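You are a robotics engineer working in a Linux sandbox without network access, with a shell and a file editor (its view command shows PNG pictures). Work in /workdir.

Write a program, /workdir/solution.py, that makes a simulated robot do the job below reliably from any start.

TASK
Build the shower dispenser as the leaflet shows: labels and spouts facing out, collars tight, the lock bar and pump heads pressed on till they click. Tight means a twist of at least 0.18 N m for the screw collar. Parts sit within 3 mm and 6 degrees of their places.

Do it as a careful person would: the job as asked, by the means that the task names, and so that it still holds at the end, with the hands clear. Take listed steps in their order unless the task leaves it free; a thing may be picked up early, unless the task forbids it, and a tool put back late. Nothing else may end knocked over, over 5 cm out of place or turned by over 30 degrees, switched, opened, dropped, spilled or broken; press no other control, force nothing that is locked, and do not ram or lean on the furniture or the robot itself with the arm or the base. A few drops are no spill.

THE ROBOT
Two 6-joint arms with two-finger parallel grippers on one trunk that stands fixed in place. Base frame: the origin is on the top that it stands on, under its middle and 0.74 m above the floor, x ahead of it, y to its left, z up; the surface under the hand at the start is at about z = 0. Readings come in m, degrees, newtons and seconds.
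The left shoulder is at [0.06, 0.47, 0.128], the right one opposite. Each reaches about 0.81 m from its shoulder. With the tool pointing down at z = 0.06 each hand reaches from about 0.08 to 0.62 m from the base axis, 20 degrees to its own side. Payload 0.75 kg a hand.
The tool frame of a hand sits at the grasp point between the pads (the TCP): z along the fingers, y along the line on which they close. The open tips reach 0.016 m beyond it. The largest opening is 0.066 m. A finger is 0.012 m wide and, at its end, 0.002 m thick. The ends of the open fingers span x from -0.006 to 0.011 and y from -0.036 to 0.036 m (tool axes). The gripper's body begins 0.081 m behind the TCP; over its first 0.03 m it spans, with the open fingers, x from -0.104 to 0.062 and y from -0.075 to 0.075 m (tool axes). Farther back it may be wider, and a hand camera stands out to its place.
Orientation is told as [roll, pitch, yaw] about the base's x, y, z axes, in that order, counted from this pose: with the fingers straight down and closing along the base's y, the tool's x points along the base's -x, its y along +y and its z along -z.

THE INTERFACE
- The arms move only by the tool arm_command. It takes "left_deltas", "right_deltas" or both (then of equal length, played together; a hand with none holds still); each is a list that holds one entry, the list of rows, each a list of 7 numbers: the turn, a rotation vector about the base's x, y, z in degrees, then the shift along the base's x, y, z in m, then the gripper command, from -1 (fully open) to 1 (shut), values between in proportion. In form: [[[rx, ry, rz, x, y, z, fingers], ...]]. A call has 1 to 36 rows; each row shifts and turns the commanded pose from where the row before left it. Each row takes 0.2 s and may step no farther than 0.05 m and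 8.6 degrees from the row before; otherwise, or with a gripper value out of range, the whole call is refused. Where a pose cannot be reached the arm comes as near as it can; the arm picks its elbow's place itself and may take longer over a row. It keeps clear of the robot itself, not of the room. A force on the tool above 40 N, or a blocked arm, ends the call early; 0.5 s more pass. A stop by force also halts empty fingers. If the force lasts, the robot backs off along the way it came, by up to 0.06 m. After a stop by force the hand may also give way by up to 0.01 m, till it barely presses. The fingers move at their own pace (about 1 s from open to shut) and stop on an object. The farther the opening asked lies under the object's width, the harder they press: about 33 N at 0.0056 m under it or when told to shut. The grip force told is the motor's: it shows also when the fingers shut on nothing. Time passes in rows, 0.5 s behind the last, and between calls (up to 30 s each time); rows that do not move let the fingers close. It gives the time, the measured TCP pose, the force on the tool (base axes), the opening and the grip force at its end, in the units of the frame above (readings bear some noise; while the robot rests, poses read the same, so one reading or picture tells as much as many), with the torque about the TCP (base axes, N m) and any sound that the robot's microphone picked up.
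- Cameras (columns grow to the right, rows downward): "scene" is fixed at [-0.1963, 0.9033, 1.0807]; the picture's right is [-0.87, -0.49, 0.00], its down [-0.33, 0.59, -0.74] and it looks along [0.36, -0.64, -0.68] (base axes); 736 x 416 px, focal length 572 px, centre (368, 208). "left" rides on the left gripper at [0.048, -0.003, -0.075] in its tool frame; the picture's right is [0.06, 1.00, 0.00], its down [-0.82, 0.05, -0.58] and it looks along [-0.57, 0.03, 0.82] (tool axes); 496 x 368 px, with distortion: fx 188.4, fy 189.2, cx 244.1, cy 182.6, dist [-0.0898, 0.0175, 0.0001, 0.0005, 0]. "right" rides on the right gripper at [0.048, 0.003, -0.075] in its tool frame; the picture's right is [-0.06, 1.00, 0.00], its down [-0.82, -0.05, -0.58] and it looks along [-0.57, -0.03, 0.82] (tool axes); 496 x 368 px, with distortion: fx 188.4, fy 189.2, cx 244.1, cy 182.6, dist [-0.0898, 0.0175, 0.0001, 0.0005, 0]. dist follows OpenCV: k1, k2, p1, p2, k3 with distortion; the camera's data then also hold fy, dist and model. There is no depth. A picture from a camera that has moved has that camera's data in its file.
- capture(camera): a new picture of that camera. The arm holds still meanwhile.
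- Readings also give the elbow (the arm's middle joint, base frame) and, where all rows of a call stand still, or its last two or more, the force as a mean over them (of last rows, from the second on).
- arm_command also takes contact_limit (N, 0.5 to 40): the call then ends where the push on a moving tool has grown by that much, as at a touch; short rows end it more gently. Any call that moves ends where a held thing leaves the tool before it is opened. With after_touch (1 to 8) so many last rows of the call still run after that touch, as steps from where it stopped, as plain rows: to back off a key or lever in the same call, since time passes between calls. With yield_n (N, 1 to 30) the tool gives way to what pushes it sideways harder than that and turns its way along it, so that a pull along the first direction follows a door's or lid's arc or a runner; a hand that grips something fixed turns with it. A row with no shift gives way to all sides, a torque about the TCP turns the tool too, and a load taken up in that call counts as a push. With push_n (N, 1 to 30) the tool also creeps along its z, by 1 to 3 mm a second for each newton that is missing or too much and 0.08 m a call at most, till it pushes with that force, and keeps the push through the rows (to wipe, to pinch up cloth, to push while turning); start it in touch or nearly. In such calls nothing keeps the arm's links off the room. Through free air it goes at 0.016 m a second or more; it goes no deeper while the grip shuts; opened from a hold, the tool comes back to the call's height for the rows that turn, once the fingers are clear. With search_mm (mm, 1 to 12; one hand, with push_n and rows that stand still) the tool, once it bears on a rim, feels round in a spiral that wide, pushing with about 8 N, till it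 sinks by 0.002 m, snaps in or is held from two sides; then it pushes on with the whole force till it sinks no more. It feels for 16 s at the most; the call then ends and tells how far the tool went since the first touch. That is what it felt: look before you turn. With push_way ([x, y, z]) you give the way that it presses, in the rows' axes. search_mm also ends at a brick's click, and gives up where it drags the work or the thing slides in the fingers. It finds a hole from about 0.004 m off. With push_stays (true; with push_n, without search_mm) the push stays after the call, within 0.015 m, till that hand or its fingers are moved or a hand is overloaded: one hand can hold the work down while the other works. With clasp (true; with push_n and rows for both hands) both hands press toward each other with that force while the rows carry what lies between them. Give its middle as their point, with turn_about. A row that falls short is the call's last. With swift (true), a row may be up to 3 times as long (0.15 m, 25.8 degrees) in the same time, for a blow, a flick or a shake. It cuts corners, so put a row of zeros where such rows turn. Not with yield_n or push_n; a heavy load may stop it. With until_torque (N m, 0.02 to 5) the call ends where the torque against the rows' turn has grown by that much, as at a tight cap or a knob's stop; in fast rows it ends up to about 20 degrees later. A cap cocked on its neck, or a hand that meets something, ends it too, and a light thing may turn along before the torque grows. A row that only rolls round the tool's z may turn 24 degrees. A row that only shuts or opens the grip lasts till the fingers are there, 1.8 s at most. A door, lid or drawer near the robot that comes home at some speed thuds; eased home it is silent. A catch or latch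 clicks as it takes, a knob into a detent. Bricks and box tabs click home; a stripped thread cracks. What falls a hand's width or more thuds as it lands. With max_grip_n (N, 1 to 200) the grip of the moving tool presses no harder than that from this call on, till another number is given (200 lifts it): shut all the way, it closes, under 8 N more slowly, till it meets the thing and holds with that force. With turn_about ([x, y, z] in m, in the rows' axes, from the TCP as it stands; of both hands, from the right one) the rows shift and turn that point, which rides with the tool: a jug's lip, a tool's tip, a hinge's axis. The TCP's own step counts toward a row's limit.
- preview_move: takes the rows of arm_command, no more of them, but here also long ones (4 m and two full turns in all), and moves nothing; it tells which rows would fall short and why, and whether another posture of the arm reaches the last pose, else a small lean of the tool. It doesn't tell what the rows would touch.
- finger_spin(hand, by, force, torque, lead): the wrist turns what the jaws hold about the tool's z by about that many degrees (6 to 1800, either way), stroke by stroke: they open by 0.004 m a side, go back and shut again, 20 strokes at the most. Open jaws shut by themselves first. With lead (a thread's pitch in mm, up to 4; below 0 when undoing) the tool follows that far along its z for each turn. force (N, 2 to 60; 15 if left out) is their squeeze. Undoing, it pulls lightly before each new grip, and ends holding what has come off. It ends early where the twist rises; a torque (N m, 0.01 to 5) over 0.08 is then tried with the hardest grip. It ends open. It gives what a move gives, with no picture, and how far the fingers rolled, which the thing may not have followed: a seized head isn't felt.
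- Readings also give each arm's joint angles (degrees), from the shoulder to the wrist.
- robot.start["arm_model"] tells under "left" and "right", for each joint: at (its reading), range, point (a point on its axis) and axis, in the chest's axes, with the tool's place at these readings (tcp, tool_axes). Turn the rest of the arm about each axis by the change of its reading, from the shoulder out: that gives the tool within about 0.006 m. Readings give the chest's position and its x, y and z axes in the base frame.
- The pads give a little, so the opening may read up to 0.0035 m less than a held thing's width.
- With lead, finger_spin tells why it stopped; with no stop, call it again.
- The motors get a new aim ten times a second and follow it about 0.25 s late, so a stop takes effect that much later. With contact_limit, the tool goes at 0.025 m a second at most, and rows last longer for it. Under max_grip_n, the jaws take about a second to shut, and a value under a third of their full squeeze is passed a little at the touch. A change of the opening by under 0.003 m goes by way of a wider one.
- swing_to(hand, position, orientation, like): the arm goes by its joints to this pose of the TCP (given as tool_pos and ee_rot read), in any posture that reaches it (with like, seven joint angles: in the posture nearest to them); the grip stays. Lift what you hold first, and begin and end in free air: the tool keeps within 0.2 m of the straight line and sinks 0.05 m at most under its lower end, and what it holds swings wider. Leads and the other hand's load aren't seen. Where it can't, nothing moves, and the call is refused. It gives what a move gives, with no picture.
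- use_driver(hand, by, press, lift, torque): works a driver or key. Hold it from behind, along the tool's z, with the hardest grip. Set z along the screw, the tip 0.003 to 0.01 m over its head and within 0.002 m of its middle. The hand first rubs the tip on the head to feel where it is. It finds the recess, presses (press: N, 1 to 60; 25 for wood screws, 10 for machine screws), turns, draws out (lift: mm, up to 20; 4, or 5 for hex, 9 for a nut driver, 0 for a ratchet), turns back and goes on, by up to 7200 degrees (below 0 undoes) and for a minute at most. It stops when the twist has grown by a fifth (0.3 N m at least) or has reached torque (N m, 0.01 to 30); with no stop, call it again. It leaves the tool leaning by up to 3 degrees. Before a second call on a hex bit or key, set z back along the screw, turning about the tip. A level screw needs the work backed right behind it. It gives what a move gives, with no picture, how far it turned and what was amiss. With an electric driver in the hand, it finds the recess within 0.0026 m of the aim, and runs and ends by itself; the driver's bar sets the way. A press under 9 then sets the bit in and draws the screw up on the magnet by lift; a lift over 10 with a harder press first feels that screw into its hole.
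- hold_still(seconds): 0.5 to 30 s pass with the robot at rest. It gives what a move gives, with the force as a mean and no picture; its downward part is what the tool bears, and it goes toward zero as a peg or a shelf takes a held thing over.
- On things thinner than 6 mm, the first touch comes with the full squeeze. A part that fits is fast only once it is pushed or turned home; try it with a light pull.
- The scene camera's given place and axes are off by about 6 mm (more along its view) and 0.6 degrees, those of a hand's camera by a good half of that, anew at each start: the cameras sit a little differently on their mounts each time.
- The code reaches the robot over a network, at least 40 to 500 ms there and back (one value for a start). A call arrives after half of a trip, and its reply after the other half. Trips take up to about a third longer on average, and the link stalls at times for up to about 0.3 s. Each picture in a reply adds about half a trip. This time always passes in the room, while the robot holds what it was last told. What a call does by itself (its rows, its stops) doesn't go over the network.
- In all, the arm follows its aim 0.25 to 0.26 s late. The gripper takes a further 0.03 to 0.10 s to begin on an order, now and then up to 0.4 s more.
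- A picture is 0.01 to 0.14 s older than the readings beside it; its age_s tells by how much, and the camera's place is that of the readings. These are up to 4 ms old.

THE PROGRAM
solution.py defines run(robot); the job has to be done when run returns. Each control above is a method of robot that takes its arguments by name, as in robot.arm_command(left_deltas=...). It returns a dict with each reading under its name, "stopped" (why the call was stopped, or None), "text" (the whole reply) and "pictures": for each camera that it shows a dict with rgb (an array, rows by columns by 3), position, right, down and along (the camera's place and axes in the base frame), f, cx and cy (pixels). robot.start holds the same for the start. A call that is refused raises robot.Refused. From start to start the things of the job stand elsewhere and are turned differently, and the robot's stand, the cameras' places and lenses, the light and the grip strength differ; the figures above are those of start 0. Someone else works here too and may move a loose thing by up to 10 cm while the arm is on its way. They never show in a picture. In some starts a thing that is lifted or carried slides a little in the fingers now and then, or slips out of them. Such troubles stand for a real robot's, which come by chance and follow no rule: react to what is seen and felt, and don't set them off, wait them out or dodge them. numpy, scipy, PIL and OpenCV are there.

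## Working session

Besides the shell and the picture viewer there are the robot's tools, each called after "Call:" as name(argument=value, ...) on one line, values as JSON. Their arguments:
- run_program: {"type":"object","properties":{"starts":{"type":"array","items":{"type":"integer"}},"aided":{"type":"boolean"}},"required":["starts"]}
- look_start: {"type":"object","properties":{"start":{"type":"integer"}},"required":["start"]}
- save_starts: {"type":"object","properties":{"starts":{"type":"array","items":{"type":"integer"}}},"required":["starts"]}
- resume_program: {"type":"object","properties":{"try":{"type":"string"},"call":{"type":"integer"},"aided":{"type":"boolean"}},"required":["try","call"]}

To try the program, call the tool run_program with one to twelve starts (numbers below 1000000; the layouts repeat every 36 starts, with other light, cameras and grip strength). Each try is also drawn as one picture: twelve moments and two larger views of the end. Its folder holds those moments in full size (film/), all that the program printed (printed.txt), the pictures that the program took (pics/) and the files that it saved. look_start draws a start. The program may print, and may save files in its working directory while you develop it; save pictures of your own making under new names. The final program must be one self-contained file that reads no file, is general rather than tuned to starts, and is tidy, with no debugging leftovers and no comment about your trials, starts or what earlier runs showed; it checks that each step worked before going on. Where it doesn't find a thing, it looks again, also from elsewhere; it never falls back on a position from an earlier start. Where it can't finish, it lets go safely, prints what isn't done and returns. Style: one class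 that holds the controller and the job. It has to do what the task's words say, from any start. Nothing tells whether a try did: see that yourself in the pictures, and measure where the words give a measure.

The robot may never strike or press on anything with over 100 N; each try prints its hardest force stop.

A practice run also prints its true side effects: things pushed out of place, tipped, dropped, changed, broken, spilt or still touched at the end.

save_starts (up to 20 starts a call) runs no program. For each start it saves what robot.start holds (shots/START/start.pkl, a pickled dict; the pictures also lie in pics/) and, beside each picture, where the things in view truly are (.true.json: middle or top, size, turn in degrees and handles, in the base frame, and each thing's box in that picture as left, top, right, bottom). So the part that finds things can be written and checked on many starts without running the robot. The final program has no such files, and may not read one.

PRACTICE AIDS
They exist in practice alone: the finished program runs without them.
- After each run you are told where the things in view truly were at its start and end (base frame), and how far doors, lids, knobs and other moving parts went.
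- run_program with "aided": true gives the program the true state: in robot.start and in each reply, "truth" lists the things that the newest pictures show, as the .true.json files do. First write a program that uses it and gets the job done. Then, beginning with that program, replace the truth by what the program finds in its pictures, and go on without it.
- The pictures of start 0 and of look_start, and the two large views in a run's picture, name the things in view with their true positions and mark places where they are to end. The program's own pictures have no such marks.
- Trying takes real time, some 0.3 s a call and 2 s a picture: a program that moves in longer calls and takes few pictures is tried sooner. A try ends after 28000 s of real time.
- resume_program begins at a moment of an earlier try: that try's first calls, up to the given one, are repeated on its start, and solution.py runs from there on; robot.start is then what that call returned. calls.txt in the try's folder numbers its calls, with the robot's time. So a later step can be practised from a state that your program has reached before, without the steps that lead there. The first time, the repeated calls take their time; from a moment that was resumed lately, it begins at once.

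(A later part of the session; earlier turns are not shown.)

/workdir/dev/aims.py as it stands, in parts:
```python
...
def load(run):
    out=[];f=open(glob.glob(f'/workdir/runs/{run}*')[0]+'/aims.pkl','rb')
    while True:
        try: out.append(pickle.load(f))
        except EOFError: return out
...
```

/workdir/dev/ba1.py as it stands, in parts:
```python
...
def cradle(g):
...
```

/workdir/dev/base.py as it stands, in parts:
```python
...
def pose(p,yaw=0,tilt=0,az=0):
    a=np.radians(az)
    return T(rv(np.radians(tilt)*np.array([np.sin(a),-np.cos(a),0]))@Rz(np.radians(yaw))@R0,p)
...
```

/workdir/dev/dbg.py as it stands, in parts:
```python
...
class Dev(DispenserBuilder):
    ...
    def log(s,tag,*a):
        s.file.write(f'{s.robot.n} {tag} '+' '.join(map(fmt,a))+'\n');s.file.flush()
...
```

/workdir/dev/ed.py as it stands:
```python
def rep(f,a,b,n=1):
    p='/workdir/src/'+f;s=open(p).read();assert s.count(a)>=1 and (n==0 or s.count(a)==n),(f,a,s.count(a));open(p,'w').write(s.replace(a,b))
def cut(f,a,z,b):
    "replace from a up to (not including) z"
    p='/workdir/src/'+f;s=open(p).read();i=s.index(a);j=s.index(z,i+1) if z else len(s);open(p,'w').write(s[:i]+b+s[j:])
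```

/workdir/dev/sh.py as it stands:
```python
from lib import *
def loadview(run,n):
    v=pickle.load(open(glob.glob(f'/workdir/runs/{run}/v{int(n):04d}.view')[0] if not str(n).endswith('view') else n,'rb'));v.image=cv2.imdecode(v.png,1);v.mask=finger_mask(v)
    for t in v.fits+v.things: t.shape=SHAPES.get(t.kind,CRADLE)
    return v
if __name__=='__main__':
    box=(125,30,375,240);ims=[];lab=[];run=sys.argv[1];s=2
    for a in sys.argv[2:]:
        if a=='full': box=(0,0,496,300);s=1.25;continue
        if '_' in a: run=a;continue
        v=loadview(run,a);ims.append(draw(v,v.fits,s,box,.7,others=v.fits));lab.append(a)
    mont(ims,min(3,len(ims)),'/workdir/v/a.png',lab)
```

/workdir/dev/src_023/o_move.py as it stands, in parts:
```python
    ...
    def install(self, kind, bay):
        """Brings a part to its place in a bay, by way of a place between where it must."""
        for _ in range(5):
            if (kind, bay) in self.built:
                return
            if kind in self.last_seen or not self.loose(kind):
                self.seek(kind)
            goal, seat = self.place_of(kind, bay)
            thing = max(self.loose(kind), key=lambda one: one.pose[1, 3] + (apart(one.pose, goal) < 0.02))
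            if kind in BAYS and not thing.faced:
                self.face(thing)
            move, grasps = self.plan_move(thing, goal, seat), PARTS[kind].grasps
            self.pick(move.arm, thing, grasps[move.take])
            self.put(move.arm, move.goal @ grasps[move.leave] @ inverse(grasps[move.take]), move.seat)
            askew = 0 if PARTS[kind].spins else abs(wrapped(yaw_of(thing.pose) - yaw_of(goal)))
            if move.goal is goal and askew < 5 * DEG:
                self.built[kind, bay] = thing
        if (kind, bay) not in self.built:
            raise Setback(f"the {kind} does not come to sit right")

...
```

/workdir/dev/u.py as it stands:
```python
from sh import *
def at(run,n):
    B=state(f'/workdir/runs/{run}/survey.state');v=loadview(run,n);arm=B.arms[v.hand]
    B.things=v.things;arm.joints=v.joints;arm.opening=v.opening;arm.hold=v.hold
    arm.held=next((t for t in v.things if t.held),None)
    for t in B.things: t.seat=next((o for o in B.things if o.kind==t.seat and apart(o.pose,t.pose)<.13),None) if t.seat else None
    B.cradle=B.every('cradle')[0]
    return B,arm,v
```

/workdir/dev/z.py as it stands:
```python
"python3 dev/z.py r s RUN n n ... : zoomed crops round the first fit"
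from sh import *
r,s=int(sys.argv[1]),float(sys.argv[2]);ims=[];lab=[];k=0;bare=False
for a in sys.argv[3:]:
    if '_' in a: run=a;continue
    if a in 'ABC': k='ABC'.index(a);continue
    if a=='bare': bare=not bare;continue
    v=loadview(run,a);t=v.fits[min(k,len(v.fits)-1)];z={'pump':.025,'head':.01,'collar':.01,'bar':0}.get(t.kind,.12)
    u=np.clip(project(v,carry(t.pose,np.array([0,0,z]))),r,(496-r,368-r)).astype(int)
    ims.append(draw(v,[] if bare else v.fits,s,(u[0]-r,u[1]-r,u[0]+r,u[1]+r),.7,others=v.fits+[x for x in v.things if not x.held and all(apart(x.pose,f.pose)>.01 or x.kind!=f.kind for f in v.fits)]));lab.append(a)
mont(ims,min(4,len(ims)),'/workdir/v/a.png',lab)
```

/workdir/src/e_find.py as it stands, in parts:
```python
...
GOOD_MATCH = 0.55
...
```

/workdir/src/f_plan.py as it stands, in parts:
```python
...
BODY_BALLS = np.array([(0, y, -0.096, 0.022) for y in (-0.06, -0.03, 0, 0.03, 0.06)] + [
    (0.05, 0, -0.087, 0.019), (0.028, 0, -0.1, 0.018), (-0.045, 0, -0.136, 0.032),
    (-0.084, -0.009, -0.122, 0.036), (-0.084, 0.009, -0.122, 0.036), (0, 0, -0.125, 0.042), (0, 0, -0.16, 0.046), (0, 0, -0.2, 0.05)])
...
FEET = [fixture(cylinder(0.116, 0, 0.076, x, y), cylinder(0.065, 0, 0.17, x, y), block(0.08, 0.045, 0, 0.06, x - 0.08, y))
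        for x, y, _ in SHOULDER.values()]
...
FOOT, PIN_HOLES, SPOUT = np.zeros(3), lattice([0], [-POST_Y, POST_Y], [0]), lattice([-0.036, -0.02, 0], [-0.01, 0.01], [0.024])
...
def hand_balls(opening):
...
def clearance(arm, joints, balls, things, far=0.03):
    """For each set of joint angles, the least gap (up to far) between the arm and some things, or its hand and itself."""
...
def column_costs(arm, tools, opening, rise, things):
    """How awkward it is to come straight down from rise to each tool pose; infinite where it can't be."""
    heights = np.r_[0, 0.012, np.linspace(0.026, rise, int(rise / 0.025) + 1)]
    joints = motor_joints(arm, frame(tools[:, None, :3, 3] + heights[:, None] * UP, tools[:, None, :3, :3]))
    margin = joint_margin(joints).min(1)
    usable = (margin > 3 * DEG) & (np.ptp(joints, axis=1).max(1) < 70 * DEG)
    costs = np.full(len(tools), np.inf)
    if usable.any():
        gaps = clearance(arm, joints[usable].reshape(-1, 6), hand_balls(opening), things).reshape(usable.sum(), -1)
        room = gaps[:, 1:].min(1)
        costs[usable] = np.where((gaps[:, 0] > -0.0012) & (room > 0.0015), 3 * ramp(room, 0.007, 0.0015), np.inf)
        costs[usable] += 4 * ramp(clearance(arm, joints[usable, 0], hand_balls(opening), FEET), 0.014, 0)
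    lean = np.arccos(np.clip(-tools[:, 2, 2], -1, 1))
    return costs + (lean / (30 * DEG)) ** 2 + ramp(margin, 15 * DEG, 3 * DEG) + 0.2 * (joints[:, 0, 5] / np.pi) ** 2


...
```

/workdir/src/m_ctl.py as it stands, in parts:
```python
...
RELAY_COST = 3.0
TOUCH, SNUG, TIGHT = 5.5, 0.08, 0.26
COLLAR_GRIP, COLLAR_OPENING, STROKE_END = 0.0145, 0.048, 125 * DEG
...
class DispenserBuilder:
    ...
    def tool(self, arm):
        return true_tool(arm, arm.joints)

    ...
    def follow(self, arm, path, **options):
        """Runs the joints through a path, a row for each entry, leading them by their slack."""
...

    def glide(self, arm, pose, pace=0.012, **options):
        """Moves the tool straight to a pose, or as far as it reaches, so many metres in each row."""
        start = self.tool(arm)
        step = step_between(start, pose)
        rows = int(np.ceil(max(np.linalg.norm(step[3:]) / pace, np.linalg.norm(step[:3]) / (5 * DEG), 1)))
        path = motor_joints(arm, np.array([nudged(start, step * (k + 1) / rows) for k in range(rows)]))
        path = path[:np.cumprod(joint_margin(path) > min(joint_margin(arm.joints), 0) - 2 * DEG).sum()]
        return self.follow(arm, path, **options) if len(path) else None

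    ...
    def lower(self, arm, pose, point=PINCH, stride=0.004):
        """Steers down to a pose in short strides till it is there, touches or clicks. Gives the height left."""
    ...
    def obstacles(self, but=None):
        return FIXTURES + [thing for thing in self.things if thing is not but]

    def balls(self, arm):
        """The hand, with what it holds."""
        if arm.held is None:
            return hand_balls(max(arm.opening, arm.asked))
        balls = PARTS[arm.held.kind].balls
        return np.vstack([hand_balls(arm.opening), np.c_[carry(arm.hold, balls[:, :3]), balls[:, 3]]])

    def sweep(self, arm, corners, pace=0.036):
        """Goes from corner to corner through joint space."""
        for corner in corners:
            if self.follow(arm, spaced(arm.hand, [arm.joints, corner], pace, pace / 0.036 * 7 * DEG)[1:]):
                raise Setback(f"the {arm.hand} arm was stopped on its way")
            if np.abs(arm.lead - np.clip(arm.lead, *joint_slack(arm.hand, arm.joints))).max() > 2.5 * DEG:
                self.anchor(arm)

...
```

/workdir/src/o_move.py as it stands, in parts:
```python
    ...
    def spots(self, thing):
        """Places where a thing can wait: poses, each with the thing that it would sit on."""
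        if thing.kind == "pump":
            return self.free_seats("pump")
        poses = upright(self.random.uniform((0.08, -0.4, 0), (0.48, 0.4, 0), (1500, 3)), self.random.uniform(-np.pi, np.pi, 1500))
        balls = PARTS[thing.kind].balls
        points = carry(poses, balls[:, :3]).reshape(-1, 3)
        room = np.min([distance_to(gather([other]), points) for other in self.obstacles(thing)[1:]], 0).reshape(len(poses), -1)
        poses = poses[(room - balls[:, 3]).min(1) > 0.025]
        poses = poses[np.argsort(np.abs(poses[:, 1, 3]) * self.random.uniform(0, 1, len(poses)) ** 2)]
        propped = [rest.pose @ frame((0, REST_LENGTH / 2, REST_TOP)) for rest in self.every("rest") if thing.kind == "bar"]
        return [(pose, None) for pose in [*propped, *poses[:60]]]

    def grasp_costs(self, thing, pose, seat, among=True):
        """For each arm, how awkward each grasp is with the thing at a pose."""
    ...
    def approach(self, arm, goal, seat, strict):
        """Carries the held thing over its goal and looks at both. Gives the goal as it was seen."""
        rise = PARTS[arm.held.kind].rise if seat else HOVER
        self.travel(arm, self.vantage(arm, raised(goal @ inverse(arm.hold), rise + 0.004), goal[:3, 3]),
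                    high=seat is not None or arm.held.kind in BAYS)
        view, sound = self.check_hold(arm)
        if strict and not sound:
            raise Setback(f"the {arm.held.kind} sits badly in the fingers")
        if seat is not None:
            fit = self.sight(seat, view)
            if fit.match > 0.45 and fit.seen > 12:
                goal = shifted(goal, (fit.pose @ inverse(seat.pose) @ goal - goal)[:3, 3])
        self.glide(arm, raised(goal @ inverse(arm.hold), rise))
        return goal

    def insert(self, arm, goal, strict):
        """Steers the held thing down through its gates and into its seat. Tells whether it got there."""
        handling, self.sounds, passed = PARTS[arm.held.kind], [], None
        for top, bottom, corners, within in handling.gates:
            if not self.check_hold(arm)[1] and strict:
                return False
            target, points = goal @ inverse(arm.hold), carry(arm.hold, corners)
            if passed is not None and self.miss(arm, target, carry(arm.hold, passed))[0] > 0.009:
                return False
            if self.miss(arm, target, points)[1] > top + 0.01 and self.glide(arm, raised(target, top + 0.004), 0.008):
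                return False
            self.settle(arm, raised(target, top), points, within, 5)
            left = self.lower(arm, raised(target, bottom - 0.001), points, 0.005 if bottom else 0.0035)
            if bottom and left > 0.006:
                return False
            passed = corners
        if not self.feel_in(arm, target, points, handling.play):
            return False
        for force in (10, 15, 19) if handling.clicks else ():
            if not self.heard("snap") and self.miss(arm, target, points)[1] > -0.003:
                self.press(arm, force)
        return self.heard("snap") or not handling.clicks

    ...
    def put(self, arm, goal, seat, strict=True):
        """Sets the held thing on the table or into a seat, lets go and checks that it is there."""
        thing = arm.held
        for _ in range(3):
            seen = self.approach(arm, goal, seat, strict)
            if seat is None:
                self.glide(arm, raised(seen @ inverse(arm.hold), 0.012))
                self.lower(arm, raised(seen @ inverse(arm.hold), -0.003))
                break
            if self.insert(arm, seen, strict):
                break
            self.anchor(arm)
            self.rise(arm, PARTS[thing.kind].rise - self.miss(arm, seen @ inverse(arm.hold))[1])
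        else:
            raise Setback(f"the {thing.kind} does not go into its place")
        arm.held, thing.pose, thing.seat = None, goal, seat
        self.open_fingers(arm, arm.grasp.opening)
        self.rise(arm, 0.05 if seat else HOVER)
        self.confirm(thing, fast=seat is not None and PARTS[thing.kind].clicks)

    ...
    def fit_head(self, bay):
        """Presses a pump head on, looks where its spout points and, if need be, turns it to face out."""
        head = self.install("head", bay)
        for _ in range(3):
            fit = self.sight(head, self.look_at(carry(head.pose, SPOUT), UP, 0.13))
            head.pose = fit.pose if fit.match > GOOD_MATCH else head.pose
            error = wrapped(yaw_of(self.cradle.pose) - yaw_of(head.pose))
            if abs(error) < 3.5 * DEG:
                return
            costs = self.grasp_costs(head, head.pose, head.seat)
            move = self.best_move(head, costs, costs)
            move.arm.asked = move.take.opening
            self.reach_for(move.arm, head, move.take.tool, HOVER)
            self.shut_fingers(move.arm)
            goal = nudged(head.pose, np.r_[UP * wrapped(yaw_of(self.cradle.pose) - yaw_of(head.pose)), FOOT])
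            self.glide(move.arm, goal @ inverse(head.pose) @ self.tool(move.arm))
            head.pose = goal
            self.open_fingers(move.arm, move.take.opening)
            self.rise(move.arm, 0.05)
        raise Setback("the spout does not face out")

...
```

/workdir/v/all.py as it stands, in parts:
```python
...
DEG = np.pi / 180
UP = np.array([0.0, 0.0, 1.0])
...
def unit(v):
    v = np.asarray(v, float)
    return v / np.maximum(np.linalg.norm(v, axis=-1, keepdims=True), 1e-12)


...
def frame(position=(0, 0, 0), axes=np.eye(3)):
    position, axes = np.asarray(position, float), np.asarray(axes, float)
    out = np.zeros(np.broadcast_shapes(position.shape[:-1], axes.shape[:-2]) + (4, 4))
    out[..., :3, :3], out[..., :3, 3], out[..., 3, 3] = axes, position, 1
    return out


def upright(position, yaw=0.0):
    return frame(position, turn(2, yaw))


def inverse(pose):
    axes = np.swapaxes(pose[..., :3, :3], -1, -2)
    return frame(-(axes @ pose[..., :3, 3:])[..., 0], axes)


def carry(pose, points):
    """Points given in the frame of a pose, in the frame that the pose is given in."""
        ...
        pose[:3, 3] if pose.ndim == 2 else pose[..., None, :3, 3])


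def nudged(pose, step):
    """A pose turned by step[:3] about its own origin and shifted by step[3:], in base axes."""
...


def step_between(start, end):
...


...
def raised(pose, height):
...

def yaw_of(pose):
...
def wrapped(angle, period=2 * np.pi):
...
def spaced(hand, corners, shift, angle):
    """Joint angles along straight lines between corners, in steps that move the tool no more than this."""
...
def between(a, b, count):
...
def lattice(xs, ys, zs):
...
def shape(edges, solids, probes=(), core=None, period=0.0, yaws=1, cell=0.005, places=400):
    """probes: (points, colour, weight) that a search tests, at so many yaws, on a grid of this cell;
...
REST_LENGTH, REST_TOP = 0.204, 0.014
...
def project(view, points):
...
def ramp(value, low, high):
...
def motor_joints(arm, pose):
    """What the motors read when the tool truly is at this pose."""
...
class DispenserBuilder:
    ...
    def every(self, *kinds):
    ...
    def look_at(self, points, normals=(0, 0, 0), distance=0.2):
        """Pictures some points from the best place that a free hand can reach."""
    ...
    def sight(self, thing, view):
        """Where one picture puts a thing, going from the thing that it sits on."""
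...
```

```bash
cd /workdir; cat src/c_vis.py
```

```text
# ---------------------------------------------------------------- pictures

def project(view, points):
    local = (points - view.pose[:3, 3]) @ view.pose[:3, :3]
    depth = np.maximum(local[..., 2], 1e-3)
    x, y = local[..., 0] / depth, local[..., 1] / depth
    square = np.minimum(x * x + y * y, 6)
    k1, k2, p1, p2 = view.dist[:4]
    gain = 1 + square * (k1 + k2 * square) + 2 * (p1 * y + p2 * x)
    return np.stack([(x * gain + p2 * square) * view.focal[0] + view.centre[0],
                     (y * gain + p1 * square) * view.focal[1] + view.centre[1]], -1)


def read_map(image, pixels):
    """Values of a one-channel map at pixels; its border row stands for all that lies outside."""
    rows, columns = image.shape
    return image[np.clip(pixels[..., 1] + 0.5, 0, rows - 1).astype(np.intp),
                 np.clip(pixels[..., 0] + 0.5, 0, columns - 1).astype(np.intp)]


def paint_hull(view, mask, corners):
    """Marks what a convex body covers in a picture."""
    local = (corners - view.pose[:3, 3]) @ view.pose[:3, :3]
    if (local[:, 2] < 0.003).all():
        return
    if (local[:, 2] < 0.003).any():
        local = between(np.repeat(local, len(local), 0), np.tile(local, (len(local), 1)), 12).reshape(-1, 3)
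        local = local[local[:, 2] > 0.003]
    if len(local) < 3:
        return
    hull = cv2.convexHull((local[:, :2] / local[:, 2:]).astype(np.float32))[:, 0]
    rim = np.swapaxes(between(hull, np.roll(hull, -1, 0), 16), 0, 1).reshape(-1, 2)
    pixels = project(view, carry(view.pose, np.c_[rim, np.ones(len(rim))]))
    cv2.fillPoly(mask, [np.clip(pixels, -5000, 5000).round().astype(np.int32)], 1)


def finger_mask(view):
    """Pixels that the fingers or the picture's border spoil."""
    mask = np.zeros(view.image.shape[:2], np.uint8)
    for side in (-1, 1):
        for corners in FINGER_PARTS:
            paint_hull(view, mask, carry(view.tool, corners * (1, side, 1) + (0, side * view.opening / 2, 0)))
    mask = cv2.dilate(mask, np.ones((5, 5)))
    mask[:3] = mask[-12:] = mask[:, :3] = mask[:, -3:] = 1
    return mask


def cover_mask(view, things):
    """Pixels that the fingers or some known things take up."""
    mask = np.zeros_like(view.mask)
    for thing in things:
        for corners in thing.shape.hulls:
            paint_hull(view, mask, carry(thing.pose, corners))
    return cv2.dilate(mask, np.ones((5, 5))) | view.mask


def log_colours(image):
    return np.log(cv2.GaussianBlur(image.astype(np.float32), (0, 0), 0.8) + 10)


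def table_colour(image):
    """Log colour of the bluish table, from the part of a picture above the fingers."""
    colours = log_colours(image)[:135:2, 40:-40:2].reshape(-1, 3)
    warmth = colours[:, 0] - colours[:, 2]
    return np.median(colours[warmth < np.quantile(warmth, 0.5)], 0)


def ramp(value, low, high):
    return np.clip((value - low) / (high - low), 0, 1)


def colour_maps(image, table):
    """How well each pixel (0 to 255) fits each colour of the job, judged against the table's, and its warmth."""
    red, green, blue = np.moveaxis(log_colours(image) - table.astype(np.float32), -1, 0)
    warmth, greenness = red - blue, green - (red + blue) / 2
    bluish = ramp(warmth, 0.19, 0.09)
    is_green = ramp(greenness, 0.1, 0.2) * ramp(warmth, 0.4, 0.3)
    plain = (1 - bluish) * ramp(warmth, 0.68, 0.55) * (1 - is_green)
    on_table = bluish * (1 - is_green)
    light = green - np.median(green[on_table > 0.5]) if (on_table > 0.5).any() else green
    dark = ramp(light, -0.3, -0.55)
    shine = ramp(light, 0.3, 0.5) * ramp(warmth, 0.68, 0.55) * (1 - is_green)
    maps = dict(table=on_table * (1 - shine), plain=np.maximum(plain, shine), green=is_green, dark=dark * (1 - is_green),
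                pale=np.maximum(plain * ramp(light, -0.6, -0.3), shine),
                wood=ramp(warmth, 0.55, 0.68) * ramp(warmth, 1.45, 1.2), orange=ramp(warmth, 0.7, 1.1))
    return {"warmth": warmth.astype(np.float16), **{name: (255 * one).astype(np.uint8) for name, one in maps.items()}}


def edge_points(edges, pose, eye):
    """Edge samples in the base frame as seen from the eye: points, directions, outward normals."""
    points, along, outward = carry(pose, edges[:, :3]), edges[:, 3:6] @ pose[:3, :3].T, edges[:, 6:9] @ pose[:3, :3].T
    radius = edges[:, 9:10]
    sight = eye - points
    sight -= along * (sight * along).sum(1, keepdims=True)
    span = np.linalg.norm(sight, axis=1, keepdims=True) + 1e-9
    sideways = np.cross(along, sight / span) * np.sign(radius)
    sine = np.minimum(np.abs(radius) / span, 0.99)
    points = points + np.abs(radius) * (sideways * np.sqrt(1 - sine ** 2) + sight / span * sine)
    return points, along, np.where(radius != 0, sideways, outward)


def trace_edges(view, points, along, outward, contrast, reach):
    """Looks across each edge for the picture's own edge: its offset in pixels, normal and weight."""
    pixels = project(view, points)
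    tangent = unit(project(view, points + along * 1e-4) - pixels)
    normal = tangent[:, ::-1] * (-1, 1)
    normal *= np.where(((project(view, points + outward * 1e-4) - pixels) * normal).sum(1) < 0, -1, 1)[:, None]
    steps = np.arange(-2 * int(reach + 2), 2 * int(reach + 2) + 1) * 0.5
    grid = (pixels[:, None, None] + steps[:, None, None] * normal[:, None, None]
            + np.array([-1.0, 0, 1])[:, None] * tangent[:, None, None]).reshape(len(pixels), -1, 2)
    profile = cv2.remap(view.image.astype(np.float32), grid.astype(np.float32), None, cv2.INTER_CUBIC,
                        borderMode=cv2.BORDER_REPLICATE)
    profile = profile.reshape(len(pixels), len(steps), 3, 3).mean(2)
    slope = (profile[:, 3:] + profile[:, 2:-1] - profile[:, 1:-2] - profile[:, :-3]) / 2
    steps = steps[1:-2] + 0.25
    grey = slope.mean(2)
    strength = np.hypot(np.where(contrast[:, None] == 0, grey, np.maximum(-contrast[:, None] * grey, 0)),
                        2 * np.linalg.norm(slope - grey[..., None], axis=2))
    peak = (strength[:, 1:-1] >= strength[:, :-2]) & (strength[:, 1:-1] > strength[:, 2:])
    merit = peak * np.sqrt(strength[:, 1:-1]) * np.exp(-0.5 * (steps[1:-1] / (0.6 * reach)) ** 2)
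    row, best = np.arange(len(pixels)), merit.argmax(1) + 1
    before, at, after = strength[row, best - 1], strength[row, best], strength[row, best + 1]
    offset = steps[best] + 0.25 * (before - after) / np.minimum(before - 2 * at + after, -1e-6)
    weight = ramp(at, 2, 10) * (np.abs(offset) < reach) * (merit.max(1) > 0)
    return np.clip(offset, -reach, reach), normal, weight


def fit_pose(thing, views, slack, others=(), reaches=(5, 3.5, 2.5, 2, 1.5), prior=None, masked=True):
    """Fits a thing's edges to pictures, within slack (three turns, three shifts) of a prior pose.

    Gives the pose, its covariance, the number of edge samples in view, the share that fit (match) and how
    many more fit than not (proof). For these two, samples that crowd together in a picture count as one.
    """
    edges, pose = thing.shape.edges, thing.pose
    prior = pose if prior is None else prior
    stiffness = np.diag(1 / np.asarray(slack, float) ** 2) if np.ndim(slack) == 1 else np.linalg.inv(slack)
    blockers = gather(others)
    in_view = []
    for view in views:
        points = edge_points(edges, pose, view.pose[:3, 3])[0]
        pixels = project(view, points)
        free = read_map(view.mask, pixels) == 0 if masked else (pixels[:, 1] > 4) & (pixels[:, 1] < len(view.mask) - 4)
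        if free.any():
            free[free] = ~hidden_by(blockers, view.pose[:3, 3], points[free])
        in_view.append(np.flatnonzero(free))
    seen = tried = matched = 0
    information = stiffness
    for reach in reaches:
        information, pull = stiffness.copy(), stiffness @ step_between(pose, prior)
        own = gather([Record(shape=thing.shape, pose=pose)])
        seen = tried = matched = 0
        for view, chosen in zip(views, in_view):
            if len(chosen) < 4:
                continue
            points, along, outward = edge_points(edges[chosen], pose, view.pose[:3, 3])
            keep = ~hidden_by(own, view.pose[:3, 3], points)
            if not keep.any():
                continue
            points = points[keep]
            offset, normal, weight = trace_edges(view, points, along[keep], outward[keep], edges[chosen[keep], 10], reach)
            pixels = project(view, points)
            gain = ((project(view, points + 1e-5 * np.eye(3)[:, None]) - pixels) * normal).sum(-1).T / 1e-5
            slope = np.c_[np.cross(points - pose[:3, 3], gain), gain]
            trust = weight / (1 + (offset / (0.3 * reach)) ** 2)
            information += slope.T @ (slope * trust[:, None])
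            pull += slope.T @ (trust * offset)
            shares = 1 / ramp(cdist(pixels, pixels), 6, 0).sum(1)
            seen, tried = seen + len(points), tried + shares.sum()
            matched += shares @ (np.minimum(3 * weight, 1) * (np.abs(offset) < 0.8))
        pose = nudged(pose, np.linalg.solve(information, pull))
    return Record(pose=pose, spread=np.linalg.inv(information), seen=seen, match=matched / max(tried, 1), proof=2 * matched - tried)


def colour_score(views, masks, probes, poses):
    """For each pose, how well the pictures' colours agree with a shape's probes (-1 to 1)."""
    total, weights = np.zeros(len(poses)), np.full(len(poses), 0.3)
    for view, mask in zip(views, masks):
        middle = project(view, poses[:, :3, 3])
        near = np.flatnonzero((np.abs(middle - view.centre) < view.centre + 60).all(1))
        agree, count = np.zeros(len(near)), np.zeros(len(near))
        for points, colour, weight in probes:
            pixels = project(view, carry(poses[near], points))
            free = 1 - read_map(mask, pixels)
            value = read_map(view.colours[colour.removeprefix("not ")], pixels)
            agree += weight * (free * (value / 127.5 - 1)).mean(1) * (-1 if colour.startswith("not ") else 1)
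            count += weight * free.mean(1)
        whole = sum(weight for _, _, weight in probes)
        weight = (count / whole) ** 2 * np.minimum(0.3 / np.linalg.norm(poses[near, :3, 3] - view.pose[:3, 3], axis=1), 1.5) ** 2
        total[near] += weight * agree / np.maximum(count, 1e-6)
        weights[near] += weight
    return total / weights


def search(model, views, masks, area, count, height=0.0):
    """The best-looking poses for a shape within area (x from, x to, y from, y to), with their scores."""
    cells = lattice(np.arange(area[0], area[1], model.cell), np.arange(area[2], area[3], model.cell), [height])
    for probes, most in (([(points[:1], *rest) for points, *rest in model.core], 6000), (model.core, model.places)):
        merit = colour_score(views, masks, probes, frame(cells))
        cells = cells[np.argsort(-merit)[:min(most, (merit > -0.1).sum())]]
    poses = upright(cells[:, None], between(-model.period / 2, model.period / 2, model.yaws)).reshape(-1, 4, 4)
    scores = colour_score(views, masks, model.probes, poses)
    best = []
    while len(best) < count and scores.max(initial=0) > 0.1:
        best.append(Record(pose=poses[scores.argmax()], score=scores.max()))
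        scores[np.linalg.norm(poses[:, :2, 3] - best[-1].pose[:2, 3], axis=1) < 0.02] = 0
    return best
```

```bash
cd /workdir/dev; python3 z.py 40 4 030_start20 741 880 030_start25 793 030_start26 917 030_start24 1032 1115 030_start27 710 725; cp ../v/a.png ../v/b.png;  python3 z.py 40 4 bare 030_start20 741 880 030_start25 793 030_start26 917 030_start24 1032 1115 030_start27 710 725
```

```text
(no output)
```

View /workdir/v/b.png

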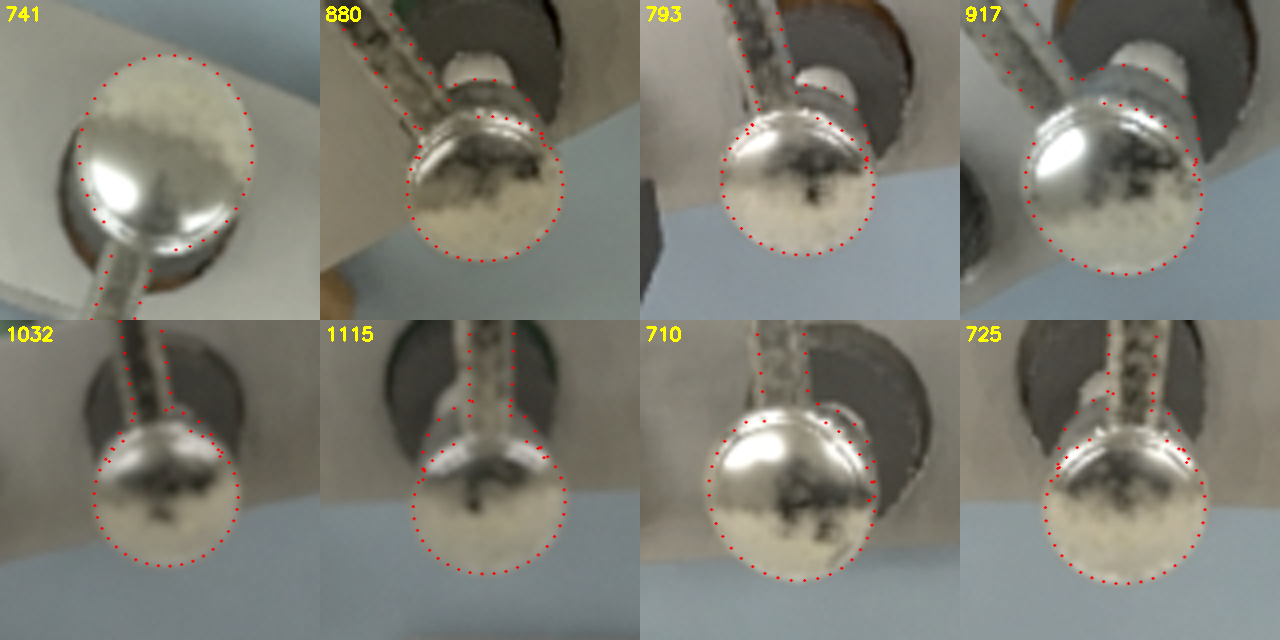

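View /workdir/v/a.png

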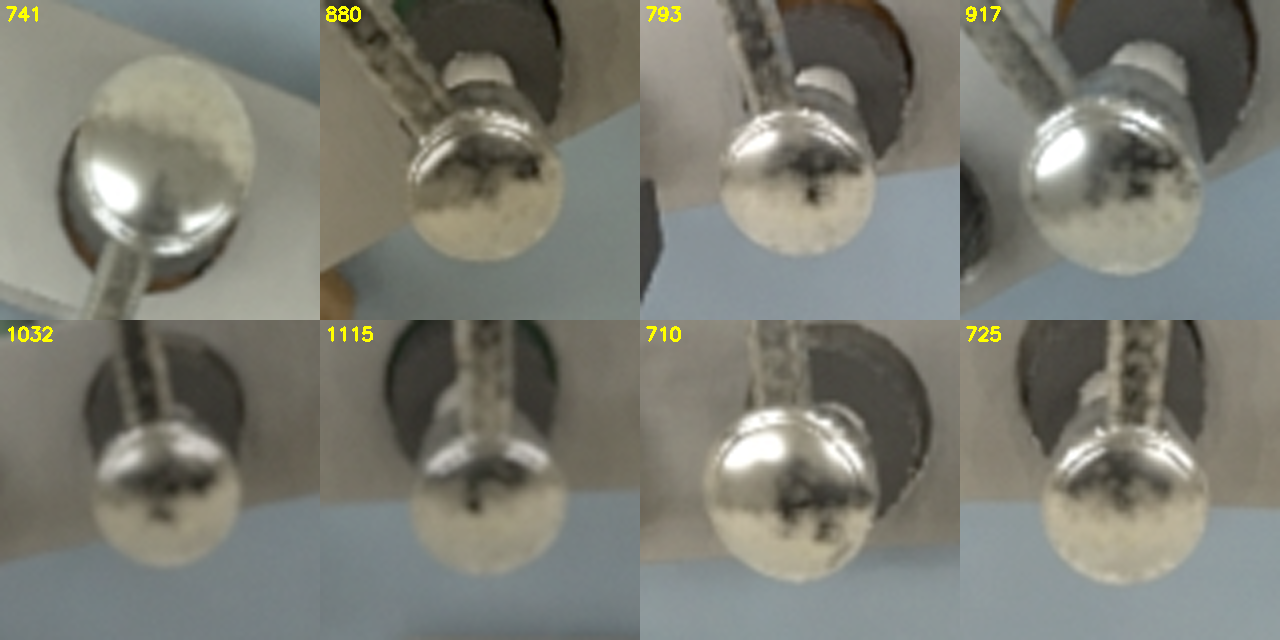

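```bash
cd /workdir/dev; cat > t2.py <<'E'
from u import *
import glob,re,pickle
S=[]
for d in sorted(glob.glob('/workdir/runs/030_start*')+glob.glob('/workdir/runs/028_start*')):
    run=d.split('/')[-1]
    for l in open(d+'/log.txt'):
        if 'sight/fit_head' in l or ('sight/confirm head' in l and 'z0.17' in l):
            n=int(l.split()[0]);v=loadview(run,n);f=v.fits[-1]
            T=min([x for x in v.truth if 'head' in x['name']],key=lambda x:np.linalg.norm(np.array(x['centre'])[:2]-f.pose[:2,3]))
            v.colours=None;S.append((run,n,'fit_head' in l,v,f.pose,T['yaw']+90))
pickle.dump(S,open('/tmp/sp.pkl','wb'));print(len(S))
E
python3 t2.py; cat > t3.py <<'E'
from u import *
import pickle
S=pickle.load(open('/tmp/sp.pkl','rb'))
def spout(view,pose,half,x0,mode):
    turns=np.arange(-6,6.1,.25)*DEG
    axis=carry(pose@upright((0,0,0),turns),between((x0,0,.018),(-.035,0,.018),12))
    side=unit(np.cross(axis[:,-1:]-axis[:,:1],view.pose[:3,3]-axis))
    pts=axis[:,:,None]+side[:,:,None]*np.linspace(-half,half,31)[:,None]
    px=project(view,pts).astype(np.float32)
    im=view.image.astype(np.float32)
    if mode&4: im=np.log(im+20)
    P=cv2.remap(im,px.reshape(len(turns),-1,2),None,cv2.INTER_CUBIC).reshape(len(turns),12,31,3)
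    if mode&1: P=P.mean(1,keepdims=True)
    g=np.diff(P,axis=2)
    if mode&2: g=np.linalg.norm(g,axis=3,keepdims=True);sc=-((g-g[:,:,::-1])**2).sum((1,2,3))/(g**2).sum((1,2,3))
    else: sc=-(g*g[:,:,::-1]).sum((1,2,3))
    return turns[sc.argmax()]
for ded in (True,False):
  A=[s for s in S if s[2]==ded]
  e=np.array([yaw_of(p)/DEG-t for _,_,_,v,p,t in A]);print(len(A),'base %.2f %.2f %.1f'%(e.mean(),e.std(),abs(e).max()))
  for half in (.0035,.0045):
    for x0 in (-.017,-.024):
      for mode in (0,1,2,3,4,5):
        e=np.array([(yaw_of(p)+spout(v,p,half,x0,mode))/DEG-t for _,_,_,v,p,t in A]);print(half,x0,mode,'%.2f %.2f %.1f'%(e.mean(),e.std(),abs(e).max()),end=' | ')
      print()
E
python3 t3.py
```

```text
68
28 base -0.28 1.96 3.5
0.0035 -0.017 0 0.12 0.63 1.5 | 0.0035 -0.017 1 0.09 0.73 2.1 | 0.0035 -0.017 2 0.39 1.62 6.2 | 0.0035 -0.017 3 -0.01 3.83 7.7 | 0.0035 -0.017 4 0.10 0.64 1.5 | 0.0035 -0.017 5 0.35 1.53 7.2 | 
0.0035 -0.024 0 0.31 0.96 4.0 | 0.0035 -0.024 1 0.23 0.63 1.5 | 0.0035 -0.024 2 0.40 2.30 6.7 | 0.0035 -0.024 3 0.45 4.20 7.0 | 0.0035 -0.024 4 0.27 0.95 4.0 | 0.0035 -0.024 5 -0.04 1.15 5.3 | 
0.0045 -0.017 0 0.02 0.71 1.8 | 0.0045 -0.017 1 0.10 0.73 2.1 | 0.0045 -0.017 2 0.38 1.98 5.5 | 0.0045 -0.017 3 0.13 3.06 7.7 | 0.0045 -0.017 4 0.03 0.71 1.8 | 0.0045 -0.017 5 0.26 1.58 7.2 | 
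0.0045 -0.024 0 0.08 0.76 1.8 | 0.0045 -0.024 1 0.06 0.83 2.1 | 0.0045 -0.024 2 0.58 2.32 6.7 | 0.0045 -0.024 3 0.46 4.46 7.8 | 0.0045 -0.024 4 0.21 1.01 4.0 | 0.0045 -0.024 5 0.01 0.78 2.1 | 
40 base -0.95 2.38 11.7
0.0035 -0.017 0 -0.00 1.38 6.4 | 0.0035 -0.017 1 0.08 1.52 5.9 | 0.0035 -0.017 2 -0.15 1.88 6.4 | 0.0035 -0.017 3 0.12 3.55 15.9 | 0.0035 -0.017 4 -0.04 1.50 6.4 | 0.0035 -0.017 5 0.05 1.50 5.9 | 
0.0035 -0.024 0 -0.06 1.33 6.2 | 0.0035 -0.024 1 -0.33 1.77 6.5 | 0.0035 -0.024 2 -0.35 2.75 7.9 | 0.0035 -0.024 3 -0.60 3.49 7.2 | 0.0035 -0.024 4 -0.38 1.85 6.5 | 0.0035 -0.024 5 -0.45 1.95 6.5 | 
0.0045 -0.017 0 -0.06 1.39 6.4 | 0.0045 -0.017 1 0.02 1.44 5.9 | 0.0045 -0.017 2 -0.12 1.45 6.7 | 0.0045 -0.017 3 0.04 3.51 15.9 | 0.0045 -0.017 4 -0.02 1.50 6.4 | 0.0045 -0.017 5 0.00 1.43 5.9 | 
0.0045 -0.024 0 -0.06 1.36 6.4 | 0.0045 -0.024 1 -0.23 1.42 5.7 | 0.0045 -0.024 2 -0.33 1.64 6.7 | 0.0045 -0.024 3 -0.01 3.16 7.2 | 0.0045 -0.024 4 -0.08 1.35 6.4 | 0.0045 -0.024 5 -0.56 1.89 6.5 | 
```

```bash
cd /workdir; cp -r src dev/src_030; cat src/e_find.py; cat dev/ed.py
```

```text
# ----------------------------------------------------------------- finding

COLOURS = {"orange": "orange", "white": "pale", "green": "green"}
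SHAPES = {"leaflet": leaflet_shape(), "rack": rack_shape(), "pump": pump_shape(), "rest": rest_shape(),
          **{name: bottle_shape(colour) for name, colour in COLOURS.items()},
          "bar": bar_shape(), "collar": collar_shape(), "head": head_shape(), "capped": pump_shape(True)}
TABLE = (-0.06, 0.66, -0.74, 0.74)
AREAS = {"leaflet": (0.45, 0.8, -0.5, 0.5)}
GOOD_MATCH = 0.55
FIRM_HOLD = [0.7 * DEG, 1 * DEG, 1.5 * DEG, 0.001, 0.0006, 0.001]
LOOSE_HOLD = [1 * DEG, 4 * DEG, 2 * DEG, 0.003, 0.0007, 0.003]
# While less than a share of a held thing's edges fits, try it swung, twisted and sunk by so much.
SLIDES = [(0.9, np.r_[lattice([0], [0], [-0.003, 0.003, 0.006, 0.009]), lattice([0], np.array([-18, -12, -6, 6, 12, 18]) * DEG, [0])]),
          (0.8, lattice(np.arange(-24, 25, 4) * DEG, [0], [0, 0.004, 0.008])),
          (GOOD_MATCH, lattice(np.arange(-50, 51, 5) * DEG, np.array([-10, 0, 10]) * DEG, [-0.004, 0, 0.005]))]
LABEL_WARMTH = {"orange": -0.45, "white": 0.11, "green": 0.3}


def on_table(shift, yaw=12 * DEG, lean=0.05 * DEG, height=0.0005):
    """Slack for a thing that stands on something level."""
    return np.array([lean, lean, yaw, shift, shift, height])


def facing(views, pose, limit=0.5, most=8):
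    """The pictures that show a place from nearest."""
    def distance(view):
        return np.linalg.norm(view.pose[:3, 3] - pose[:3, 3]) + 0.1 * read_map(view.mask, project(view, pose[:3, 3]))
    return sorted((view for view in views if distance(view) < limit
                   and (np.abs(project(view, pose[:3, 3]) - view.centre) < view.centre + 60).all()), key=distance)[:most]


def trial_poses(kind, pose, seated):
    """Where to begin fitting a thing that a search put at this pose, or that may sit, well or badly, in a seat there."""
    if seated:
        return [raised(pose, height) for height in (0, -0.005, 0.005, 0.01, 0.015)]
    if kind == "bar":
        return [pose @ frame(z * UP, turn(1, roll * DEG)) for z, roll in ((0, 0), (0.013, 0), (0.007, 15), (0.007, -15))]
    step, twist = SHAPES[kind].cell, 0.6 * SHAPES[kind].period / SHAPES[kind].yaws
    return [nudged(pose, np.array([0, 0, yaw * twist, x * step, y * step, 0])) for yaw, x, y in (
        (0, 0, 0), (0, 1, 0), (0, -1, 0), (0, 0, 1), (0, 0, -1), (1, 0.6, 0.6), (-1, -0.6, 0.6), (1, -0.6, -0.6), (-1, 0.6, -0.6))]


def fit_thing(kind, pose, views, known, seat=None):
    """The best fit of a thing's edges near a pose."""
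    seated = seat is not None and seat.kind != "rack"
    slack = on_table(0.008, 6 * DEG, 6 * DEG, 0.006) if kind == "bar" else on_table(2 * SHAPES[kind].cell)
    slack = on_table(0.003, 12 * DEG, 4 * DEG, 0.003) if seated else slack
    views, best = facing(views, pose, 0.65 if kind == "leaflet" else 0.5), None
    for start in trial_poses(kind, pose, seated):
        fit = fit_pose(Record(shape=SHAPES[kind], pose=start), views, slack, known, (7, 5, 3.5, 2.5, 2, 1.5))
        if best is None or fit.match > best.match:
            best = fit
        if best.match > 0.75:
            break
    return Record(kind=kind, shape=SHAPES[kind], **vars(best))


def convincing(thing):
    return thing.match > GOOD_MATCH and thing.seen > 0.4 * len(thing.shape.edges)


def coverage(view, points, things):
    """How well (0 to 1) a picture shows each point."""
    eye = view.pose[:3, 3]
    return (ramp(np.linalg.norm(points - eye, axis=1), 0.5, 0.3) * (1 - read_map(view.mask, project(view, points)))
            * ~hidden_by(gather(things), eye, points))


def find(kind, views, known, wanted):
    """Up to so many things of a kind that the pictures show, other than the known things."""
    masks, found = [cover_mask(view, known) for view in views], []
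    for guess in search(SHAPES[kind], views, masks, AREAS.get(kind, TABLE), wanted + 3):
        if len(found) < wanted and guess.score > 0.25 and all(apart(guess.pose, one.pose) > 0.024 for one in found):
            thing = fit_thing(kind, guess.pose, views, known)
            if convincing(thing) and all(apart(thing.pose, one.pose) > 0.02 for one in found):
                found.append(thing)
    return found


def label_marks(bottle):
    """For each face of a bottle, points on its label, below it and above it."""
    across = np.linspace(-0.013, 0.013, 7)
    faces = bottle.pose @ upright((0, 0, 0), np.arange(4) * np.pi / 2)
    return [[carry(face, lattice([-0.0255], across, heights))
             for heights in (np.linspace(0.066, 0.104, 8), [0.045, 0.052], [0.115, 0.118])] for face in faces], faces


def label_scores(bottle, views, known):
    """For each face of a bottle, how like a label it looks (0 to 1), or NaN where no picture tells."""
    blockers, scores = gather(known), np.full(4, np.nan)
    for k, (marks, face) in enumerate(zip(*label_marks(bottle))):
        points, values = np.vstack(marks), []
        for view in views:
            sight = view.pose[:3, 3] - marks[0].mean(0)
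            size = -sight @ face[:3, 0] / (sight @ sight)
            if (size > 0.6 and read_map(view.mask, project(view, points)).mean() < 0.1
                    and hidden_by(blockers, view.pose[:3, 3], points).mean() < 0.1):
                on, below, above = (float(np.median(read_map(view.colours["warmth"], project(view, one)))) for one in marks)
                values.append((ramp((on - (below + above) / 2) / LABEL_WARMTH[bottle.kind], 0, 1), size ** 2))
        if values:
            scores[k] = np.average([value for value, _ in values], weights=[weight for _, weight in values])
    return scores


def label_face(scores):
    """The face that bears the label, if the scores settle it."""
    if (scores > 0.65).sum() == 1 and (scores > 0.5).sum() == 1:
        return int(np.nanargmax(scores))
    if (scores < 0.35).sum() == 3 and not (scores < 0.35).all():
        return int(np.argmin(scores < 0.35))
    return None
def rep(f,a,b,n=1):
    p='/workdir/src/'+f;s=open(p).read();assert s.count(a)>=1 and (n==0 or s.count(a)==n),(f,a,s.count(a));open(p,'w').write(s.replace(a,b))
def cut(f,a,z,b):
    "replace from a up to (not including) z"
    p='/workdir/src/'+f;s=open(p).read();i=s.index(a);j=s.index(z,i+1) if z else len(s);open(p,'w').write(s[:i]+b+s[j:])
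```

```bash
cd /workdir/dev; cat > e1.py <<'E'
from ed import *
rep('e_find.py','''def label_marks(bottle):''','''def aim_spout(view, pose):
    """A head's pose, turned to where the picture is most alike on both sides of its shiny spout's axis."""
    poses = pose @ upright((0, 0, 0), np.arange(-7, 7.1, 0.25) * DEG)
    axes = carry(poses, between((-0.017, 0, 0.018), (-0.035, 0, 0.018), 12))
    across = unit(np.cross(axes[:, -1:] - axes[:, :1], view.pose[:3, 3] - axes))
    pixels = project(view, axes[:, :, None] + across[:, :, None] * np.linspace(-0.004, 0.004, 31)[:, None])
    profiles = cv2.remap(view.image.astype(np.float32), pixels.reshape(len(poses), -1, 2).astype(np.float32), None, cv2.INTER_CUBIC)
    slopes = np.diff(profiles.reshape(*pixels.shape[:3], 3), axis=2)
    return poses[(slopes * slopes[:, :, ::-1]).sum((1, 2, 3)).argmin()]


def label_marks(bottle):''')
cut('o_move.py','''        for _ in range(3):
            fit = self.sight(head, self.look_at(''','''            costs = self.grasp_costs(head''','''        for _ in range(5):
            view = self.look_at(carry(head.pose, SPOUT), UP, 0.13)
            fit = self.sight(head, view)
            if fit.match < GOOD_MATCH:
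                continue
            head.pose = aim_spout(view, fit.pose)
            error = wrapped(yaw_of(self.cradle.pose) - yaw_of(head.pose))
            if abs(error) < 3.2 * DEG:
                return
''')
rep('o_move.py','''            goal = nudged(head.pose, np.r_[UP * wrapped(yaw_of(self.cradle.pose) - yaw_of(head.pose)), FOOT])
''','''            goal = nudged(head.pose, np.r_[UP * error, FOOT])
''')
rep('o_move.py','''        propped = [rest.pose @ frame((0, REST_LENGTH / 2, REST_TOP)) for rest in self.every("rest") if thing.kind == "bar"]
''','''        propped = [rest.pose @ frame(shift + (0, REST_LENGTH / 2, REST_TOP)) for rest in self.every("rest") if thing.kind == "bar"
                   for shift in np.r_[[FOOT], lattice([-0.011, 0.011], [-0.016, 0.016], [0])]]
''')
rep('o_move.py','''        if strict and not sound:
''','''        room = clearance(arm, motor_joints(arm, goal[None] @ inverse(arm.hold)), BODY_BALLS, self.obstacles(arm.held))
        if strict and not (sound and room > 0):
''')
rep('o_move.py','''                self.lower(arm, raised(seen @ inverse(arm.hold), -0.003))''','''                self.lower(arm, raised(seen @ inverse(arm.hold), -0.003), stride=0.003)''')
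rep('f_plan.py','''        costs[usable] += 4 * ramp(clearance(arm, joints[usable, 0], hand_balls(opening), FEET), 0.014, 0)
''','''        body_room = clearance(arm, joints[usable, :3].reshape(-1, 6), BODY_BALLS, things).reshape(-1, 3).min(1)
        costs[usable] += 4 * ramp(np.minimum(body_room, clearance(arm, joints[usable, 0], hand_balls(opening), FEET)), 0.014, 0)
''')
rep('m_ctl.py','''    def glide(self, arm, pose, pace=0.012, **options):
        """Moves the tool straight to a pose, or as far as it reaches, so many metres in each row."""
        start = self.tool(arm)
        step = step_between(start, pose)
        rows = int(np.ceil(max(np.linalg.norm(step[3:]) / pace, np.linalg.norm(step[:3]) / (5 * DEG), 1)))
''','''    def glide(self, arm, pose):
        """Moves the tool straight to a pose, or as far as it reaches; on the way down, slowly and only till a bump."""
        start = self.tool(arm)
        step = step_between(start, pose)
        pace, options = (0.005, {"contact_limit": BUMP}) if step[5] < -0.006 else (0.012, {})
        rows = int(np.ceil(max(np.linalg.norm(step[3:]) / pace, np.linalg.norm(step[:3]) / (5 * DEG), 1)))
''')
rep('o_move.py','raised(target, top + 0.004), 0.008)','raised(target, top + 0.004))')
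rep('m_ctl.py','TOUCH, SNUG, TIGHT = 5.5, 0.08, 0.26','TOUCH, BUMP, SNUG, TIGHT = 5.5, 20, 0.08, 0.26')
rep('m_ctl.py','''        """Goes from corner to corner through joint space."""
        for corner in corners:
            if self.follow(arm, spaced(arm.hand, [arm.joints, corner], pace, pace / 0.036 * 7 * DEG)[1:]):
''','''        """Goes from corner to corner through joint space, the slower the nearer it passes something."""
        for corner in corners:
            path = spaced(arm.hand, [arm.joints, corner], 0.002, 0.4 * DEG)[1:]
            room = clearance(arm, path, self.balls(arm), self.obstacles(arm.held))
            clock = np.cumsum(0.002 / np.interp(room, [0.006, 0.022], [0.006, pace]))
            if self.follow(arm, path[np.diff(np.ceil(clock / clock[-1] * np.ceil(clock[-1])), append=np.inf) > 0]):
''')
E
python3 e1.py; grep -n "glide(" ../src/*.py | cut -c1-150; cat hb.py | head -40
```

```text
../src/m_ctl.py:115:    def glide(self, arm, pose):
../src/m_ctl.py:189:        self.glide(arm, raised(self.tool(arm), height))
../src/o_move.py:79:            self.glide(arm, raised(target, height))
../src/o_move.py:127:        self.glide(arm, raised(goal @ inverse(arm.hold), rise))
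../src/o_move.py:139:            if self.miss(arm, target, points)[1] > top + 0.01 and self.glide(arm, raised(target, top + 0.004)):
../src/o_move.py:178:                self.glide(arm, raised(seen @ inverse(arm.hold), 0.012))
../src/o_move.py:337:            self.glide(move.arm, goal @ inverse(head.pose) @ self.tool(move.arm))
"benchmark of the held fit: python3 hb.py kinds count"
from sh import *
import re
np.set_printoptions(precision=1)
B=DispenserBuilder.__new__(DispenserBuilder);B.random=np.random.default_rng(0);rng=np.random.default_rng(1)
def cases(kinds):
    out=[]
    for d in sorted(glob.glob('/workdir/runs/02[578]_start*')):
        for l in open(d+'/log.txt'):
            m=re.match(r'(\d+) held (\w+) m([\d.]+)/\d+ \[(.*?)\] \[(.*?)\] (.*)',l)
            if m and m[2] in kinds and re.search(r' t[01] ',m[6]) and np.linalg.norm(np.array(m[4].split(),float))<1.2 and np.linalg.norm(np.array(m[5].split(),float))<1.5: out.append((d.split('/')[-1],int(m[1]),m[2]))
    return out
def go(v,kind,pose):
    t=Record(kind=kind,shape=SHAPES[kind],pose=pose);arm=Record(held=t,hold=inverse(v.tool)@pose);f=B.sight_held(arm,v);return t.pose,f
if __name__=='__main__':
  kinds=sys.argv[1].split(',');C=cases(kinds);res={}
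  for k in rng.permutation(len(C))[:int(sys.argv[2])]:
    run,n,kind=C[k];v=loadview(run,n);true=[f for f in v.fits if f.kind==kind][0].pose;pin=v.tool@frame(PINCH)
    for name,dz,sw in (('none',0,0),('twist',0,0),('down',rng.uniform(2,9),rng.normal(0,1)),('swing',rng.uniform(0,4),rng.choice([-1,1])*rng.uniform(4,24))):
        start=raised(pin@frame((0,0,0),turn(1,sw*DEG))@inverse(pin)@true,dz/1e3);p,f=go(v,kind,start@frame(axes=turn(2,(name=='twist')*rng.choice([-1,1])*rng.uniform(4,16)*DEG)))
        e=step_between(true,p);ea,es=lean_of(inverse(true)@p)/DEG,np.linalg.norm(e[3:])*1e3;bad=ea>2 or es>2.5 or kind not in('collar','pump') and abs(e[2])>3*DEG
        res.setdefault(name,[]).append(bad)
        if bad and len(sys.argv)>3: print(run,n,kind,name,'dz%.1f sw%.1f lean%.0f'%(dz,sw,np.arcsin(-(inverse(true)@v.tool)[2,0])/DEG),'err %.1f deg %.1f mm tw %.1f m%.2f'%(ea,es,e[2]/DEG,f.match))
  print(kinds,{k:(sum(x),len(x)) for k,x in res.items()})
  if 'green' in kinds:
    for run,n,kind in (('027_start12',152,'green'),('027_start15',72,'orange'),('027_start17',72,'orange')):
        v=loadview(run,n);p,f=go(v,kind,v.tool@v.hold);d=step_between(v.tool@v.hold,p);print(run,n,d[:3]/DEG,d[3:]*1e3,'m%.2f'%f.match)
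```

```bash
cd /workdir/runs; grep -H SETBACK 030_start*/log.txt | sed 's/.log.txt:/ /' | grep -v start21; cd ../dev; python3 z.py 60 2.5 030_start21 1431 1437 1439 bare 1437
```

```text
030_start20 157 SETBACK the green slid in the fingers 288.1
030_start20 427 SETBACK the collar is not where it was 720.8
030_start23 143 SETBACK the white bottle's label was not found 267.2
030_start24 868 SETBACK the bar slipped out of the fingers 1625.0
030_start24 1045 SETBACK the spout does not face out 1947.4
030_start25 417 SETBACK the fingers came off the collar 840.0
030_start27 580 SETBACK the bar slipped out of the fingers 1082.7
030_start28 403 SETBACK the fingers were held up over the collar 603.5
```

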